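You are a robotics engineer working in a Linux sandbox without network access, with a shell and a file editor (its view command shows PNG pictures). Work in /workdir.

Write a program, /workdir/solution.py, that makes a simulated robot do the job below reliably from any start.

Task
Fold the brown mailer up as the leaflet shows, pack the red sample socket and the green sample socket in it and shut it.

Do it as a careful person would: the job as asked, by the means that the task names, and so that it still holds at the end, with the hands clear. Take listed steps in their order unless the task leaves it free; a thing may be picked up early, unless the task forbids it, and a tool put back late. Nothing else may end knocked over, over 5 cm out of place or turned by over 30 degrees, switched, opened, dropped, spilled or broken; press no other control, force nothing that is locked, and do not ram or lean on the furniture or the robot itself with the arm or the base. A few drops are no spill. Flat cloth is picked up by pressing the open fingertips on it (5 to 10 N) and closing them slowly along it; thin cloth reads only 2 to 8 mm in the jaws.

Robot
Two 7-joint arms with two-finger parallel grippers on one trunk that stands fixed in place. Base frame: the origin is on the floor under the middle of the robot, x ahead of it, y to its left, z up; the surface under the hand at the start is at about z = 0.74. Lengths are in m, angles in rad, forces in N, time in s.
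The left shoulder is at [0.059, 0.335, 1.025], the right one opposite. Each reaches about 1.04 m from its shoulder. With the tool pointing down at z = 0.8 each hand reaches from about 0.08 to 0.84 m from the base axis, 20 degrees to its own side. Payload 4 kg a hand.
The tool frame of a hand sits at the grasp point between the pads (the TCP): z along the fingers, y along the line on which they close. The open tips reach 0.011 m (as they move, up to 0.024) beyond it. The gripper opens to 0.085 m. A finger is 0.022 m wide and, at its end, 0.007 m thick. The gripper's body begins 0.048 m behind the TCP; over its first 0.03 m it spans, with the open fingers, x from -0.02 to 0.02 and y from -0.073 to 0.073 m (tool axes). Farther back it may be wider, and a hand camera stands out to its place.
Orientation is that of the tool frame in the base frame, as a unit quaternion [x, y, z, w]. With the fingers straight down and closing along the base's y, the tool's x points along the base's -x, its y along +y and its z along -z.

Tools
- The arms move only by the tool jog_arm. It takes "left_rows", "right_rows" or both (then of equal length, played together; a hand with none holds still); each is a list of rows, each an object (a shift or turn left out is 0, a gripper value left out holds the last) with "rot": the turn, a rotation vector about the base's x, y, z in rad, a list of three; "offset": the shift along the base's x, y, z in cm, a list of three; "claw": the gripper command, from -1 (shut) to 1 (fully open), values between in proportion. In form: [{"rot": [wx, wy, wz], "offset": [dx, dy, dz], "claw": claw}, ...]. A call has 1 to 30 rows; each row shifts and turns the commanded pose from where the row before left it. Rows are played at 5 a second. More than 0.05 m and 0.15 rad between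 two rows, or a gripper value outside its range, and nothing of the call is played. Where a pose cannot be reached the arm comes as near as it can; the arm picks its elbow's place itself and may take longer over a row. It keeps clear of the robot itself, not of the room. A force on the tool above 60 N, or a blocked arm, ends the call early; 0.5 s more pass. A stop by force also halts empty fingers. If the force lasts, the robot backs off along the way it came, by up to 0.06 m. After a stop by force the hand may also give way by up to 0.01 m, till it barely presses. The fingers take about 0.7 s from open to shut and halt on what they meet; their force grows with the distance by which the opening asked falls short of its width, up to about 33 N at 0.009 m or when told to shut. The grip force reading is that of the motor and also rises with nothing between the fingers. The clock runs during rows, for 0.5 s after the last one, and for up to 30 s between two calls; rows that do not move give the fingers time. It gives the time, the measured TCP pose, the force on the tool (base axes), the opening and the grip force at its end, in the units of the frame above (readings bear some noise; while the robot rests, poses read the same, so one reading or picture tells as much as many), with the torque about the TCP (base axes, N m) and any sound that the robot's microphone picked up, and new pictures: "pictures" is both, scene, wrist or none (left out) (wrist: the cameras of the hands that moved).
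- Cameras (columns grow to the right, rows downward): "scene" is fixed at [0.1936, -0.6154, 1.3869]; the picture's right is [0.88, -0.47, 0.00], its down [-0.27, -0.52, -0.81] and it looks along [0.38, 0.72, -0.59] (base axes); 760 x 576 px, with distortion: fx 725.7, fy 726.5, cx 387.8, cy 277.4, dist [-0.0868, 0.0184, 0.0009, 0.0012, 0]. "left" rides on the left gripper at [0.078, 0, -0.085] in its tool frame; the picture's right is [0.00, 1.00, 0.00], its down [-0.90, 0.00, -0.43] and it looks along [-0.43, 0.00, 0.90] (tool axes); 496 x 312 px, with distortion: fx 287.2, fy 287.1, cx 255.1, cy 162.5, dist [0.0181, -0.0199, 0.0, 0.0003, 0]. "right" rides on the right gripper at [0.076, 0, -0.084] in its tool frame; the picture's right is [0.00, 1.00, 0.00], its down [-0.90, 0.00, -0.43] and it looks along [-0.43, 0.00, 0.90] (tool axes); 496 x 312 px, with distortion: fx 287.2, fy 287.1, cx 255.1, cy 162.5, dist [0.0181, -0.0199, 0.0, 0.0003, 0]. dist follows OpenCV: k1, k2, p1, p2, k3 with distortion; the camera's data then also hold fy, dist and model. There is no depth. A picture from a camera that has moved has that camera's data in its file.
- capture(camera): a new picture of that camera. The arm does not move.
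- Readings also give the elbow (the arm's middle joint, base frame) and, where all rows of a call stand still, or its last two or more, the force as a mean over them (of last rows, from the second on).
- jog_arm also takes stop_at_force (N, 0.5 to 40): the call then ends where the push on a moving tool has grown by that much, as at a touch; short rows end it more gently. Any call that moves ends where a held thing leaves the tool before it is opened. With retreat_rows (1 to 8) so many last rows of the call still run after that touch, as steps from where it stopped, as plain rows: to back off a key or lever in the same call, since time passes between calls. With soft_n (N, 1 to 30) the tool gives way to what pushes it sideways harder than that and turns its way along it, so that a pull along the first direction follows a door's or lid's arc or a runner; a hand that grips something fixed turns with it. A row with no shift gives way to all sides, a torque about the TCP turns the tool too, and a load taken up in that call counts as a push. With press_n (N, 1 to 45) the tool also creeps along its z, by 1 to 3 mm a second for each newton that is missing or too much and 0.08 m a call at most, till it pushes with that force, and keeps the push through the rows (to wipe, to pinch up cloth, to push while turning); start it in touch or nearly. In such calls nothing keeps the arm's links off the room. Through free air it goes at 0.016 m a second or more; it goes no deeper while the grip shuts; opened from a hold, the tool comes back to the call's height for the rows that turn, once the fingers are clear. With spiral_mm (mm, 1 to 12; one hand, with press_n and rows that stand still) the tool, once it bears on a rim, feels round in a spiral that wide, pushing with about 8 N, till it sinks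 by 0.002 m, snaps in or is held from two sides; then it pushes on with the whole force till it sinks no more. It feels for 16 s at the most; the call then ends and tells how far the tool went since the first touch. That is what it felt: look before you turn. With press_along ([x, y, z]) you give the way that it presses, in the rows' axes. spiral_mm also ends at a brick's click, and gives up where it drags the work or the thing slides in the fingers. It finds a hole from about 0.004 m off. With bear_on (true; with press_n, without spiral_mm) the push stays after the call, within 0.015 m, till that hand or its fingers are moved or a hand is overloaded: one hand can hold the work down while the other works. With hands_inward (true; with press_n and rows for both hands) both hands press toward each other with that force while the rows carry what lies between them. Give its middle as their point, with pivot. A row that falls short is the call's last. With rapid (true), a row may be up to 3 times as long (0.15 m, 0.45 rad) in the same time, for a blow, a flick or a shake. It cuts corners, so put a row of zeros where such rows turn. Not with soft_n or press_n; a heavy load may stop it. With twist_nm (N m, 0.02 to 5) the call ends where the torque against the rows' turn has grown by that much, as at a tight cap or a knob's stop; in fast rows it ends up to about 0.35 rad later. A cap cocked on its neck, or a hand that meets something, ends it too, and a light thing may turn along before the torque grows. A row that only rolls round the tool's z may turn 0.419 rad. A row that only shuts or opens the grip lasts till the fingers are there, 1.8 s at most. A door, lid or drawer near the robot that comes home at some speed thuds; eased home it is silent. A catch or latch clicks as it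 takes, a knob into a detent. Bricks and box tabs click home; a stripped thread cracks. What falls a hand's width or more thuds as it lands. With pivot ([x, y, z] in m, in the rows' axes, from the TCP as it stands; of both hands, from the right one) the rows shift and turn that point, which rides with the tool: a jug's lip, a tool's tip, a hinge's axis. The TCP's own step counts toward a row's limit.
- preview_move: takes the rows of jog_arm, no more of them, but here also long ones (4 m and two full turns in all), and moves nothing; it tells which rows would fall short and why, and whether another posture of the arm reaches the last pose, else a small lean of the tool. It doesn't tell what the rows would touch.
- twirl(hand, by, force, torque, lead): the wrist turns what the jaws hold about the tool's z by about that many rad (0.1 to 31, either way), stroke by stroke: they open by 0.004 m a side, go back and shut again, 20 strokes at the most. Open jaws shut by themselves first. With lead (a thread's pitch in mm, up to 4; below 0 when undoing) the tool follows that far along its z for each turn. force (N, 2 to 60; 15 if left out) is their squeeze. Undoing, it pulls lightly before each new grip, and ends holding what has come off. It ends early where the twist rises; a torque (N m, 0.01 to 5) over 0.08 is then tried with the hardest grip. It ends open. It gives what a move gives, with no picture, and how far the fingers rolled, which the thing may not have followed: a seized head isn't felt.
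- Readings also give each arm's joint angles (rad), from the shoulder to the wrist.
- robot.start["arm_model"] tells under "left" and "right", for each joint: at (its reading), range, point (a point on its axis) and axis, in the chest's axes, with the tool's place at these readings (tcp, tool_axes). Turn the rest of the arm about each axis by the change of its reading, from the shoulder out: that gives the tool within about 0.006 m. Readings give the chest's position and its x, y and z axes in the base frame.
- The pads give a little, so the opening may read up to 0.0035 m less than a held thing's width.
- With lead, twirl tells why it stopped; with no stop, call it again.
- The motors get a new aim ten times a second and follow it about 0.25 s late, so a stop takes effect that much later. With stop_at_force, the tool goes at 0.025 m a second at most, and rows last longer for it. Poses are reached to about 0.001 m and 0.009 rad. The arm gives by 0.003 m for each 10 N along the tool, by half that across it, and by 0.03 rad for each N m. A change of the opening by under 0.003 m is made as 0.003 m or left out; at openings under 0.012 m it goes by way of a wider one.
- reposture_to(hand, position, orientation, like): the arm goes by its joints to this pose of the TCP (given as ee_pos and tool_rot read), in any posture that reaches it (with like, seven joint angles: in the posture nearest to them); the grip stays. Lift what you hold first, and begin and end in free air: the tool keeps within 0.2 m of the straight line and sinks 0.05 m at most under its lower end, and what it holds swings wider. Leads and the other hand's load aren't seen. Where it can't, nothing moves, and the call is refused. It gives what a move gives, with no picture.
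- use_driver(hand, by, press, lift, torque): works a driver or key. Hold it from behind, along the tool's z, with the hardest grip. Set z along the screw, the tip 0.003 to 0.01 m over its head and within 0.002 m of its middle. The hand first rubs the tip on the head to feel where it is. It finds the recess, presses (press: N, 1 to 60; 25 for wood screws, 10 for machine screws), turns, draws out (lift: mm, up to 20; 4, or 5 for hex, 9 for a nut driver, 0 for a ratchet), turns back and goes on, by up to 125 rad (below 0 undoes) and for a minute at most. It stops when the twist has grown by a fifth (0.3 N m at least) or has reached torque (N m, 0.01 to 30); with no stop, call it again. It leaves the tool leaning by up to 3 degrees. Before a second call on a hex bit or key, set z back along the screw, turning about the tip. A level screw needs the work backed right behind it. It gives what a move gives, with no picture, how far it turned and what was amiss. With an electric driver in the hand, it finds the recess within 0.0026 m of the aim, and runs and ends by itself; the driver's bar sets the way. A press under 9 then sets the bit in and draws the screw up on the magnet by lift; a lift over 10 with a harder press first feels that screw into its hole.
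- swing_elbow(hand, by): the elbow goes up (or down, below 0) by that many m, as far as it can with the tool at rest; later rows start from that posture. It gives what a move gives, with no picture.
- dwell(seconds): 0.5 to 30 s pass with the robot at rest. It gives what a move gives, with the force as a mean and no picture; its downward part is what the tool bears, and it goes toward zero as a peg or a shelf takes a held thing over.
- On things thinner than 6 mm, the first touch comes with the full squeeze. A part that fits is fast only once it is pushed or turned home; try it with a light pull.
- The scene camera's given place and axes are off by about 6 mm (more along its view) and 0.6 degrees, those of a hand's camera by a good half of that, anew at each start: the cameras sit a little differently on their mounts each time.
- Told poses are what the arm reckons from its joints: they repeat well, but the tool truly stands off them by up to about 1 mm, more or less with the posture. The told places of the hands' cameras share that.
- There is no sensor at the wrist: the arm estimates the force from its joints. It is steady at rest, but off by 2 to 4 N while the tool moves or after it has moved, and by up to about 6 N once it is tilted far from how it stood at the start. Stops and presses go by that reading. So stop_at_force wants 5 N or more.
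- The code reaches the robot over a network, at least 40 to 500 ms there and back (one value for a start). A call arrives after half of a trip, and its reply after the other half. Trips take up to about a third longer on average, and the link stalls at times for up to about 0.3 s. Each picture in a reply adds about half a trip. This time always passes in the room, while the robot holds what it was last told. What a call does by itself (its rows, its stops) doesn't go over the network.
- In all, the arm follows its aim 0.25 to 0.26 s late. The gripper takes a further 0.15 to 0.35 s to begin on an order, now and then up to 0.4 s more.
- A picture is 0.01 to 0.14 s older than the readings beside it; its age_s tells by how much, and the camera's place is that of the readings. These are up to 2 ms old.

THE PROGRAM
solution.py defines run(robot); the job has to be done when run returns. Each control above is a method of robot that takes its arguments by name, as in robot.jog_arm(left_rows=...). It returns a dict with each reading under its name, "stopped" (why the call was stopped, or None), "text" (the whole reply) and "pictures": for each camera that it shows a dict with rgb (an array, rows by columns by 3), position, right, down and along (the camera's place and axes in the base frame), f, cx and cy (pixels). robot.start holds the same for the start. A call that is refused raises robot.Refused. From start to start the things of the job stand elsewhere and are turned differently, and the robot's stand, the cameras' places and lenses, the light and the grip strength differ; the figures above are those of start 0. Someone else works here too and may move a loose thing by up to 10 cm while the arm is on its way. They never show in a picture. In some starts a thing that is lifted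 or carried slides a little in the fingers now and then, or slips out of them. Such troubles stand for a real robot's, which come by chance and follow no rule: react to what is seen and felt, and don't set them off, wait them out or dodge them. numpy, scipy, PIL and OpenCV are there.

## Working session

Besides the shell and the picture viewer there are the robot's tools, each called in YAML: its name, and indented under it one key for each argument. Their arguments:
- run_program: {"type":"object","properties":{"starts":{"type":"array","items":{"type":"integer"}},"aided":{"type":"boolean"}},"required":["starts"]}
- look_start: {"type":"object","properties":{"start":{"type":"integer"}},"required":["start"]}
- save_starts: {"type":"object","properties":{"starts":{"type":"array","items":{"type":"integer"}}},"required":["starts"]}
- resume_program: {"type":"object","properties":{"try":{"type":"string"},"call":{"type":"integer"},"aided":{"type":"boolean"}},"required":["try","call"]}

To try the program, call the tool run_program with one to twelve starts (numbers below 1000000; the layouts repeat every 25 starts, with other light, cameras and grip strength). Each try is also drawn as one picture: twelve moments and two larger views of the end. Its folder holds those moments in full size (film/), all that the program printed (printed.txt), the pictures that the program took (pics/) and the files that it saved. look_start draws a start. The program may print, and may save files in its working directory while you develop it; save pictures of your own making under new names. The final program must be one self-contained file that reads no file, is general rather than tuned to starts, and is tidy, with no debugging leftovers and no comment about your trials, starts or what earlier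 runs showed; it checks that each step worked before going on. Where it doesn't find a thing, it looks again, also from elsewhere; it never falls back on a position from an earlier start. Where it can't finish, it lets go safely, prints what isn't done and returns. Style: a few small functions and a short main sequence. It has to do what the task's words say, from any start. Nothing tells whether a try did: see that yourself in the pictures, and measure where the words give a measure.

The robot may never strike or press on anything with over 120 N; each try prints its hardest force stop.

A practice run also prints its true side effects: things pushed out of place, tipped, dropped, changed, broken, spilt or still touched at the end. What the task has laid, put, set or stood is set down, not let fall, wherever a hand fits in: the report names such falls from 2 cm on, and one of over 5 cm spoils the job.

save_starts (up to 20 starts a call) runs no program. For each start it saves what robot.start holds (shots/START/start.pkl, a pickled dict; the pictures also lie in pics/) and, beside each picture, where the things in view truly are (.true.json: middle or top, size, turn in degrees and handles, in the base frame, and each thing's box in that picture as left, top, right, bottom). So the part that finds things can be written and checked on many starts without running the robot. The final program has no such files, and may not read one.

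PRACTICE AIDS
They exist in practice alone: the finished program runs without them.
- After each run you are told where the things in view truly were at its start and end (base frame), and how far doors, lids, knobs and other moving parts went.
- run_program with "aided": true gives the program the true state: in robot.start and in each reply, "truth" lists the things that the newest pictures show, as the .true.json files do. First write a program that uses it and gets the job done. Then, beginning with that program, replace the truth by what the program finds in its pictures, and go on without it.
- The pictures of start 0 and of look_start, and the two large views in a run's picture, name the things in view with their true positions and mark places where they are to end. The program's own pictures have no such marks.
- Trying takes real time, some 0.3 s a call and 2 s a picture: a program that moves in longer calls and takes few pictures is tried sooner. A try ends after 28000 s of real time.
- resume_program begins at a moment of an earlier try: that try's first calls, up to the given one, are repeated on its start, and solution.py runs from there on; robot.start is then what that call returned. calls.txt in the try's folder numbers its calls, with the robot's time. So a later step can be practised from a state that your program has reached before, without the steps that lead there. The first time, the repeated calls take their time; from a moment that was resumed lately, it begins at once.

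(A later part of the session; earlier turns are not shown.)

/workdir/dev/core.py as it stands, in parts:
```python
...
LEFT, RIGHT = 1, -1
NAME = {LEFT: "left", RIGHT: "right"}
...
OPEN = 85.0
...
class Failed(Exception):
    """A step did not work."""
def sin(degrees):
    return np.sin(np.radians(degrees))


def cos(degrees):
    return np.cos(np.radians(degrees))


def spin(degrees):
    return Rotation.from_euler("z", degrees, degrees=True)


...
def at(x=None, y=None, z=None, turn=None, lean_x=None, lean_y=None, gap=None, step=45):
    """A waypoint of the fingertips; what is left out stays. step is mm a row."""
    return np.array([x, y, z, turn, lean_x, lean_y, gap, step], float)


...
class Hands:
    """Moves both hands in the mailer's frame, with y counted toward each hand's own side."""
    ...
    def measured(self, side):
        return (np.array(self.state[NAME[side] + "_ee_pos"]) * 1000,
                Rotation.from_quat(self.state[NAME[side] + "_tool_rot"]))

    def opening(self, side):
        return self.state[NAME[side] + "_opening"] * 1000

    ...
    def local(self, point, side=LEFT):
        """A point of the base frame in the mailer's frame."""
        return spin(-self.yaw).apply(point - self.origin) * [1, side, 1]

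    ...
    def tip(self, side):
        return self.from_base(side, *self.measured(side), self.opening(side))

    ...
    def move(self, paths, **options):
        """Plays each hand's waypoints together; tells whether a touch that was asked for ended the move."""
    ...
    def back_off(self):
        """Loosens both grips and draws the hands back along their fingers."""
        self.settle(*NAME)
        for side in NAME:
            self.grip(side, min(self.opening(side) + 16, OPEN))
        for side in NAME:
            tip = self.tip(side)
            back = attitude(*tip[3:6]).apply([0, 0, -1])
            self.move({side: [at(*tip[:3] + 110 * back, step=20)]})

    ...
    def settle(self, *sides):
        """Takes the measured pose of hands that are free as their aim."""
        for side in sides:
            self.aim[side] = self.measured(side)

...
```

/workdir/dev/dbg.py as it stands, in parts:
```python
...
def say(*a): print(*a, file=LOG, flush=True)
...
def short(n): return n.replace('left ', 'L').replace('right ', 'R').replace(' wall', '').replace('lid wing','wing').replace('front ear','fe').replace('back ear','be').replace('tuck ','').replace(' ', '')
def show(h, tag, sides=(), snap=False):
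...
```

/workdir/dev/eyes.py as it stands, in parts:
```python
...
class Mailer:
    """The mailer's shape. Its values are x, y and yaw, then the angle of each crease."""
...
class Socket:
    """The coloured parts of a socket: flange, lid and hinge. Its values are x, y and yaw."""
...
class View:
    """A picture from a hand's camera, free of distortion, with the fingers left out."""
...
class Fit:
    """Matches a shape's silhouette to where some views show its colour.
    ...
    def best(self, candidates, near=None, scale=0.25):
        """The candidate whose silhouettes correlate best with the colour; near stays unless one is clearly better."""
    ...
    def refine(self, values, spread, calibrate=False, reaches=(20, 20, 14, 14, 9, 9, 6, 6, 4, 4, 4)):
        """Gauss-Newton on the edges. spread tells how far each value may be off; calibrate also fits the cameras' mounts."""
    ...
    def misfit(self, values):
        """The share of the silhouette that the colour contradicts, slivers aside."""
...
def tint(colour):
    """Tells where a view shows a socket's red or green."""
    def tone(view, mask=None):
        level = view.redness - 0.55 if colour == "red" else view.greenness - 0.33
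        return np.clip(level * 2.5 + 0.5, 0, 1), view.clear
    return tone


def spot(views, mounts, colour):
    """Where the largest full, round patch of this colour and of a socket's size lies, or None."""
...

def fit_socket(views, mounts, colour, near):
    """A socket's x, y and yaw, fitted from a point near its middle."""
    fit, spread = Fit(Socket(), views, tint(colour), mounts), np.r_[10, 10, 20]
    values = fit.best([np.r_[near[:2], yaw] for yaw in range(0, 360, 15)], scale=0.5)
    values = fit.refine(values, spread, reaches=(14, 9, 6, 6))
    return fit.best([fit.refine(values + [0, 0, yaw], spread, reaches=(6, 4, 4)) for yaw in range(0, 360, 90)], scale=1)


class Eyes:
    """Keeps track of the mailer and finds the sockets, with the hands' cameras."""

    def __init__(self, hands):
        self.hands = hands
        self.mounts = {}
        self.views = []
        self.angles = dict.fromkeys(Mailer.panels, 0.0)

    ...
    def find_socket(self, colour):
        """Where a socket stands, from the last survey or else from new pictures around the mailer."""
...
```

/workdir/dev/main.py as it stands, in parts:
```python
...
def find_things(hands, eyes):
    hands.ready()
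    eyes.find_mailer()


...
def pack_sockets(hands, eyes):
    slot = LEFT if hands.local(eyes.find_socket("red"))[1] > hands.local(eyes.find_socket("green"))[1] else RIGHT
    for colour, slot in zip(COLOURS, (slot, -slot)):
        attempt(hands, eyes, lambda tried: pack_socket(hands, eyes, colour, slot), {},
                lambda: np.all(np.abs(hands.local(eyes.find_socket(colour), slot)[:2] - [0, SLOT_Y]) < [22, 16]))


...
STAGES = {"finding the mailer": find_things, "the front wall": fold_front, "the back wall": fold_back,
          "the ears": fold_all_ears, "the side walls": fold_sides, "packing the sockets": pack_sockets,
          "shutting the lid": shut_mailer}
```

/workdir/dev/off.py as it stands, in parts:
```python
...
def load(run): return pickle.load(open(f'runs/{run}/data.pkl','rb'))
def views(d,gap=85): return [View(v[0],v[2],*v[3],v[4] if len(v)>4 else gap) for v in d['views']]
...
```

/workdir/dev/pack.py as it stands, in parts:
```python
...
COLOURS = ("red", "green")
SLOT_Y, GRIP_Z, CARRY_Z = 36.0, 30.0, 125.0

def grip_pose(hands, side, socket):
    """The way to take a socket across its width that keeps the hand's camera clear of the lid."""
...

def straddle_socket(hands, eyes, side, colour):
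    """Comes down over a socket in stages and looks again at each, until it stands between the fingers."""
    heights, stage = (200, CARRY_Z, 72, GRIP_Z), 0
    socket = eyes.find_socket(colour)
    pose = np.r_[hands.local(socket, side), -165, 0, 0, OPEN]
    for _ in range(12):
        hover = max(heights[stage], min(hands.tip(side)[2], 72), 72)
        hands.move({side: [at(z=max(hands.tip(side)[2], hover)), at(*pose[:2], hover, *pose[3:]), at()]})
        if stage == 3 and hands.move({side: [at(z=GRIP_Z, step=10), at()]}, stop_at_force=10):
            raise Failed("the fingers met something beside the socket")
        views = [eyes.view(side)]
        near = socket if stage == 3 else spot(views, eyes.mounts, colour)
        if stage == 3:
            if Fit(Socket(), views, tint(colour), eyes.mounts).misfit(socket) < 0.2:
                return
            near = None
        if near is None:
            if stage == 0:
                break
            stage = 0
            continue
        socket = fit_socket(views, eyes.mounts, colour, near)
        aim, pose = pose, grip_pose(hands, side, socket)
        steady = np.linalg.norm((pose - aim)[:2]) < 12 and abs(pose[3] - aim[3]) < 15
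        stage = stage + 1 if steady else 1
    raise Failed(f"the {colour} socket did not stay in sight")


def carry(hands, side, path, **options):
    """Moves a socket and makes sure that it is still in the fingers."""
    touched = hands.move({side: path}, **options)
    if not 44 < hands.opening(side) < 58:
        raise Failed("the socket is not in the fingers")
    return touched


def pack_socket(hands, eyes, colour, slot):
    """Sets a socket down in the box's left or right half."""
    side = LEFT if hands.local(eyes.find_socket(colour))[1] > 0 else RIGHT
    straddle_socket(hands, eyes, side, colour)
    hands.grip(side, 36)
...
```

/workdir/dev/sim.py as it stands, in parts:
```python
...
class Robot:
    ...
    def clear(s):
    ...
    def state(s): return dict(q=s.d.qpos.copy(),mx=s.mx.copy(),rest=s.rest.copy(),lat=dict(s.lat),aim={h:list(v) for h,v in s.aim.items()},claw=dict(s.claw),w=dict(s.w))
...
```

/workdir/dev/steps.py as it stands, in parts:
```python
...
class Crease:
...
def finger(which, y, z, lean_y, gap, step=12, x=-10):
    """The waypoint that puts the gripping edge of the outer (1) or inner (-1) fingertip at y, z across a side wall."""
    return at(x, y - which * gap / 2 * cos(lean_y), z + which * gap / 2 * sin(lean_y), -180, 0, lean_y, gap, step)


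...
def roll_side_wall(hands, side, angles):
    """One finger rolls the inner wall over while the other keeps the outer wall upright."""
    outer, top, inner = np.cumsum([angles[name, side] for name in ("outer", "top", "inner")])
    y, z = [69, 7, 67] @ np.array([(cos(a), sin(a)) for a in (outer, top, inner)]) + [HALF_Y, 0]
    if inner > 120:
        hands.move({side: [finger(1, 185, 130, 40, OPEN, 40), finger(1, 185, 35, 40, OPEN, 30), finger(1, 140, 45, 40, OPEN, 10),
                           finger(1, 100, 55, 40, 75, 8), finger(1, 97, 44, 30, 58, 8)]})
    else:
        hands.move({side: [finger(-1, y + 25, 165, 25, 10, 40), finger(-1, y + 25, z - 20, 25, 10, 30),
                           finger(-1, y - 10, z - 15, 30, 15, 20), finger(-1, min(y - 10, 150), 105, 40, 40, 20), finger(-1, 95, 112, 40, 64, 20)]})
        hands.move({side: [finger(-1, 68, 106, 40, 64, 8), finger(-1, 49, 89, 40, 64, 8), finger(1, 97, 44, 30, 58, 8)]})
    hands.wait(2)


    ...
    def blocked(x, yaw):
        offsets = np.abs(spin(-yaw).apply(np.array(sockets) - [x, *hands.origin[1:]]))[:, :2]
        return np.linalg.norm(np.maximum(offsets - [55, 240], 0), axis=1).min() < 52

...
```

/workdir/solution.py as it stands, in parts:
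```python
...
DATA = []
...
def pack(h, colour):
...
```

```bash
cd /workdir; python3 - <<'E'
s=open('dev/pack.py').read()
a=s.index('def straddle_socket')
s=s[:a]+'''def straddle_socket(hands, eyes, side, colour):
    """Comes down over a socket in stages and looks again at each, until it stands between the fingers."""
    pose, height = np.r_[hands.local(eyes.find_socket(colour), side), -165, 0, 0, OPEN], LOOK_Z
    for _ in range(10):
        hands.move({side: [at(z=max(hands.tip(side)[2], height)), at(*pose[:2], height, *pose[3:]), at()]})
        socket = eyes.sight(side, colour)
        if socket is None and height == LOOK_Z:
            break
        if socket is None:
            height = LOOK_Z
            continue
        aim, pose = pose, grip_pose(hands, side, socket)
        if height == LOOK_Z or np.linalg.norm((pose - aim)[:4]) > 15:
            height = CARRY_Z
        elif height == CARRY_Z:
            height = HOVER_Z
        elif not hands.move({side: [at(*pose[:2], HOVER_Z - 5, *pose[3:]), at(z=GRIP_Z), at()]}, stop_at_force=10) \\
                and eyes.still_there(side, colour, socket):
            return
        else:
            height = LOOK_Z
    raise Failed(f"the fingers did not get round the {colour} socket")


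def holding(hands, side):
    return 44 < hands.opening(side) < 60


def carry(hands, side, path, **options):
    """Moves a socket and makes sure that it is still in the fingers."""
    touched = hands.move({side: path}, **options)
    if not holding(hands, side):
        raise Failed("the socket is not in the fingers")
    return touched


def pack_socket(hands, eyes, colour, slot):
    """Sets a socket down in the box's left or right half, or beside the box if the way down is blocked."""
    side = LEFT if hands.local(eyes.find_socket(colour))[1] > 0 else RIGHT
    straddle_socket(hands, eyes, side, colour)
    x, y, _, turn, lean_x, lean_y, _ = hands.tip(side)
    lean = max(lean_x * cos(turn) + lean_y * sin(turn), 4)
    beside = at(-5, 215, step=30)
    hands.grip(side, 36)
    try:
        carry(hands, side, [at(z=45, step=10), at(z=CARRY_Z, step=30)])
        if x > 50 or y > 85:
            carry(hands, side, [at(y=max(y, 215), step=30), beside])
        carry(hands, side, [at(turn=-180, lean_x=-lean, lean_y=0), at(0, side * slot * SLOT_Y, step=30), at(z=110)])
        if carry(hands, side, [at(z=GRIP_Z + 22)], stop_at_force=10):
            carry(hands, side, [at(z=CARRY_Z, step=20), beside])
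    finally:
        if holding(hands, side):
            hands.move({side: [at(z=GRIP_Z - 5, step=4)]}, stop_at_force=8)
            hands.grip(side, hands.opening(side) + 10)
    hands.move({side: [at(z=CARRY_Z, step=20)]})
'''
s=s.replace("SLOT_Y, GRIP_Z, CARRY_Z = 36.0, 30.0, 125.0","SLOT_Y = 36.0\nGRIP_Z, HOVER_Z, CARRY_Z, LOOK_Z = 30.0, 72.0, 125.0, 200.0")
open('dev/pack.py','w').write(s)

s=open('dev/eyes.py').read()
a=s.index('def fit_socket'); b=s.index('class Eyes')
s=s[:a]+s[b:]
s+='''
    def sight(self, side, colour):
        """The x, y and yaw of a socket below a hand, or None."""
        fit, spread = Fit(Socket(), [self.view(side)], tint(colour), self.mounts), np.r_[10, 10, 20]
        point = spot(fit.views, self.mounts, colour)
        if point is None:
            return None
        values = fit.best([np.r_[point[:2], yaw] for yaw in range(0, 360, 15)], scale=0.5)
        values = fit.refine(values, spread, reaches=(14, 9, 6, 6))
        return fit.best([fit.refine(values + [0, 0, yaw], spread, reaches=(6, 4, 4)) for yaw in range(0, 360, 90)], scale=1)

    def still_there(self, side, colour, socket):
        return Fit(Socket(), [self.view(side)], tint(colour), self.mounts).misfit(socket) < 0.25
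'''
open('dev/eyes.py','w').write(s)

s=open('dev/core.py').read()
s=s.replace('''        """Loosens both grips and draws the hands back along their fingers."""
        self.settle(*NAME)
        for side in NAME:
            self.grip(side, min(self.opening(side) + 16, OPEN))
        for side in NAME:
''','''        """Loosens the grip of the hands that are down at the work and draws them back along their fingers."""
        self.settle(*NAME)
        low = [side for side in NAME if self.tip(side)[2] < 215]
        for side in low:
            self.grip(side, min(self.opening(side) + 16, OPEN))
        for side in low:
''')
open('dev/core.py','w').write(s)

s=open('dev/steps.py').read()
s=s.replace('''        hands.move({side: [finger(1, 185, 130, 40, OPEN, 40), finger(1, 185, 35, 40, OPEN, 30), finger(1, 140, 45, 40, OPEN, 10),
                           finger(1, 100, 55, 40, 75, 8), finger(1, 97, 44, 30, 58, 8)]})''','''        hands.move({side: [finger(1, 200, 130, 40, 70, 40), finger(1, 200, 30, 40, 70, 30), finger(1, 135, 42, 40, 70, 10),
                           finger(1, 100, 48, 40, 64, 8), finger(1, 97, 44, 30, 58, 8)]})''')
open('dev/steps.py','w').write(s)
E
cat > dev/dev.py <<'E'


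# ---- development only (perception logging) ----
ANG = {}; DATA = []; SHOTS = []
TN = {'front': 'front wall', 'back': 'back wall', 'lid': 'lid', 'flap': 'tuck flap'}
for sd in NAME:
    for k, n in (('front ear', 'front ear'), ('back ear', 'back ear'), ('wing', 'lid wing'), ('outer', 'outer wall'), ('top', 'wall top'), ('inner', 'inner wall')): TN[k, sd] = NAME[sd] + ' ' + n
class Spy:
    def __init__(s, robot): s.r = robot; s.start = robot.start; s.Refused = robot.Refused
    def __getattr__(s, k): return getattr(s.r, k)
    def capture(s, camera):
        out = s.r.capture(camera=camera); NCALL[0] += 1; s.last = out
        for t in out.get('truth', []):
            if t['name'].startswith('brown mailer ') and 'now' in t: ANG[t['name'][13:]] = t['now']
            if 'sample socket' in t['name'] or t['name'] == 'brown mailer': ANG[t['name']] = t
        return out
_view, _survey, _check, _sight, _still, _find, _fm = Eyes.view, Eyes.survey, Eyes.check, Eyes.sight, Eyes.still_there, Eyes.find_socket, Eyes.find_mailer
def view(e, side):
    v = _view(e, side); h = e.hands
    SHOTS.append((side, h.tip(side)[3], h.robot.last['pictures'][NAME[side]], h.measured(side), h.opening(side))); return v
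def survey(e):
    ANG.clear(); return _survey(e)
def keep(e, tag, n, **k):
    h = e.hands; m = ANG.get('brown mailer')
    o, yaw = (np.array(m['centre']) * 1000, (m['yaw'] + 180) % 180 - 90) if m else (h.origin.copy(), h.yaw)
    DATA.append(dict(tag=tag, call=NCALL[0], views=SHOTS[-n:], angles=dict(ANG), origin=o, yaw=yaw, state=(h.origin.copy(), h.yaw, dict(e.angles), dict(e.mounts), dict(h.heading)), **k))
    return o, yaw, m
def tell(e, tag, n, exp={}):
    h = e.hands; o, yaw, m = keep(e, tag, n, expected=exp); t = ''
    for k, a in e.angles.items():
        tr = ANG.get(TN[k])
        if k in exp and (len(exp) < 4 or abs(a - exp[k]) > 5) or tr is not None and abs(tr - a) > 7: t += f" {short(TN[k])}={a:.0f}/{'?' if tr is None else round(tr)}"
    mis = Fit(Mailer(), e.views[:4], card, e.mounts).misfit(np.r_[h.origin[:2], h.yaw, list(e.angles.values())])
    say(f"LOOK #{NCALL[0]} {tag} ({h.origin[0]:.0f},{h.origin[1]:.0f},{h.yaw:.0f})" + (' e(%.0f,%.0f,%.1f)' % (*(h.origin - o)[:2], h.yaw - yaw) if m else '') + (f' mis{mis:.3f}' if mis > .004 else '') + t)
    say('  truth', ' '.join(f'{short(k)}={v:.0f}' for k, v in sorted(ANG.items()) if not isinstance(v, dict) and abs(v) > 3))
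def check(e, exp):
    ok = _check(e, exp); tell(e, STEP[0] + ('' if ok else ' NOT'), 4, exp); return ok
def find_mailer(e):
    _fm(e); tell(e, 'flat', 8); say('  mounts', e.mounts)
def serr(c, w):
    t = ANG.get(c + ' sample socket')
    if w is None or not t: return f'{w}'
    a = t['yaw'] + 90; d = spin(-a).apply(np.r_[w[:2] - np.array(t['centre'][:2]) * 1000, 0]) - [6.5, 0, 0]
    return f"({w[0]:.0f},{w[1]:.0f}) e({d[0]:.1f},{d[1]:.1f}" + (f",{(w[2] - a + 180) % 360 - 180:.0f})" if abs(w[2]) < 600 else ')') + (f" tilt{t['tilt']}" if t['tilt'] else '')
def sight(e, side, c):
    ANG.pop(c + ' sample socket', None); w = _sight(e, side, c); keep(e, 'socket ' + c, 1); say(f'SIGHT #{NCALL[0]}', c, 'z%.0f' % e.hands.tip(side)[2], serr(c, w)); return w
def still(e, side, c, w):
    ok = _still(e, side, c, w); keep(e, 'between ' + c, 1, socket=w)
    say('SIGHT still', ok, '%.2f' % Fit(Socket(), [View(side, SHOTS[-1][2], *SHOTS[-1][3], SHOTS[-1][4])], tint(c), e.mounts).misfit(w), serr(c, w)); return ok
def find(e, c):
    n = len(SHOTS); w = _find(e, c)
    if len(SHOTS) > n: keep(e, 'scan ' + c, len(SHOTS) - n)
    say('  find', c, len(SHOTS) - n, serr(c, w)); return w
Eyes.view, Eyes.survey, Eyes.check, Eyes.sight, Eyes.still_there, Eyes.find_socket, Eyes.find_mailer = view, survey, check, sight, still, find, find_mailer
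STEP = ['']
def named(f):
    def g(*a, **k):
        STEP[0] = f.__name__.replace('fold_', '').replace('_side', '').replace('_wall', '') + (' ' + a[2] if f.__name__ == 'pack_socket' else ' ' + 'RL'[a[1] > 0])
        try: return f(*a, **k)
        except Failed as x: say('STOPPED', STEP[0], x); raise
    return g
for n in 'nudge fold_front_wall raise_back_wall crease_back_wall slide_box fold_ears raise_side_wall lock_first_side lock_second_side pack_socket fold_flap fold_wing shut_lid'.split(): globals()[n] = named(globals()[n])
_grip = Hands.grip
def grip(h, side, gap):
    o = _grip(h, side, gap); show(h, 'grip%.0f' % gap, [side]); return o
Hands.grip = grip
def restore(h, e, st, call):
    h.origin, h.yaw, e.angles, e.mounts, h.heading = np.array(st[0]), st[1], st[2], {k: np.array(v) for k, v in st[3].items()}, st[4]; NCALL[0] = call
E
cat > dev/mk.sh <<'E'
#!/bin/bash
# mk.sh 'statements' [RUN CALL] -> solution.py (development build); RUN CALL restores the state saved at that call
cd /workdir
R=""
if [ -n "$2" ]; then R=$(python3 -c "
import pickle
d=[d for d in pickle.load(open('runs/$2/data.pkl','rb')) if d['call']<=$3][-1]; s=d['state']
print('restore(h,e,',([float(v) for v in s[0]],float(s[1]),{k:float(v) for k,v in s[2].items()},{k:v.tolist() for k,v in s[3].items()},{k:float(v) for k,v in s[4].items()}),',$3)')"); fi
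{ cat dev/core.py dev/eyes.py dev/steps.py dev/pack.py dev/main.py dev/dbg.py dev/dev.py dev/e.py; cat <<F
def stages(h,e,a=0,b=9):
    for f in list(STAGES.values())[a:b]: f(h,e)
def run(robot):
    h=Hands(Spy(robot)); e=Eyes(h)
    $R
    try: exec('''$1''',dict(globals(),h=h,e=e)); say('DONE t=%.0f'%h.state['clock'])
    except (Failed,robot.Refused) as x: say('FAILED',x)
    except Exception:
        import traceback; say('FAILED',traceback.format_exc())
    finally: pickle.dump(DATA,open('data.pkl','wb'))
F
} > solution.py
python3 -m py_compile solution.py
E
cat > dev/sum.sh <<'E'
#!/bin/bash
# summary of all starts of a run: sum.sh [run] [pattern]
n=$(ls -d /workdir/runs/* | tail -1 | sed 's/.*runs\///; s/_.*//'); n=${1:-$n}
for d in /workdir/runs/${n}_*; do echo "== $(basename $d)"; grep -E "${2:-^(LOOK|STOPPED|FAILED|DONE|SIGHT|NOTE)|out of reach|stopped|heard}" $d/log.txt | sed 's/approached as far as the arm can//; s/^LOOK //' | cut -c1-${3:-200}; done
E
cat > dev/e.py <<'E'
def packtest(h, e):
    find_things(h, e); pack_sockets(h, e)
E
dev/mk.sh 'packtest(h,e)'; grep -n "NCALL\[0\] += 1" solution.py
```

```text
1076:    NCALL[0] += 1; _note(h, reply)
1095:        out = s.r.capture(camera=camera); NCALL[0] += 1; s.last = out
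```

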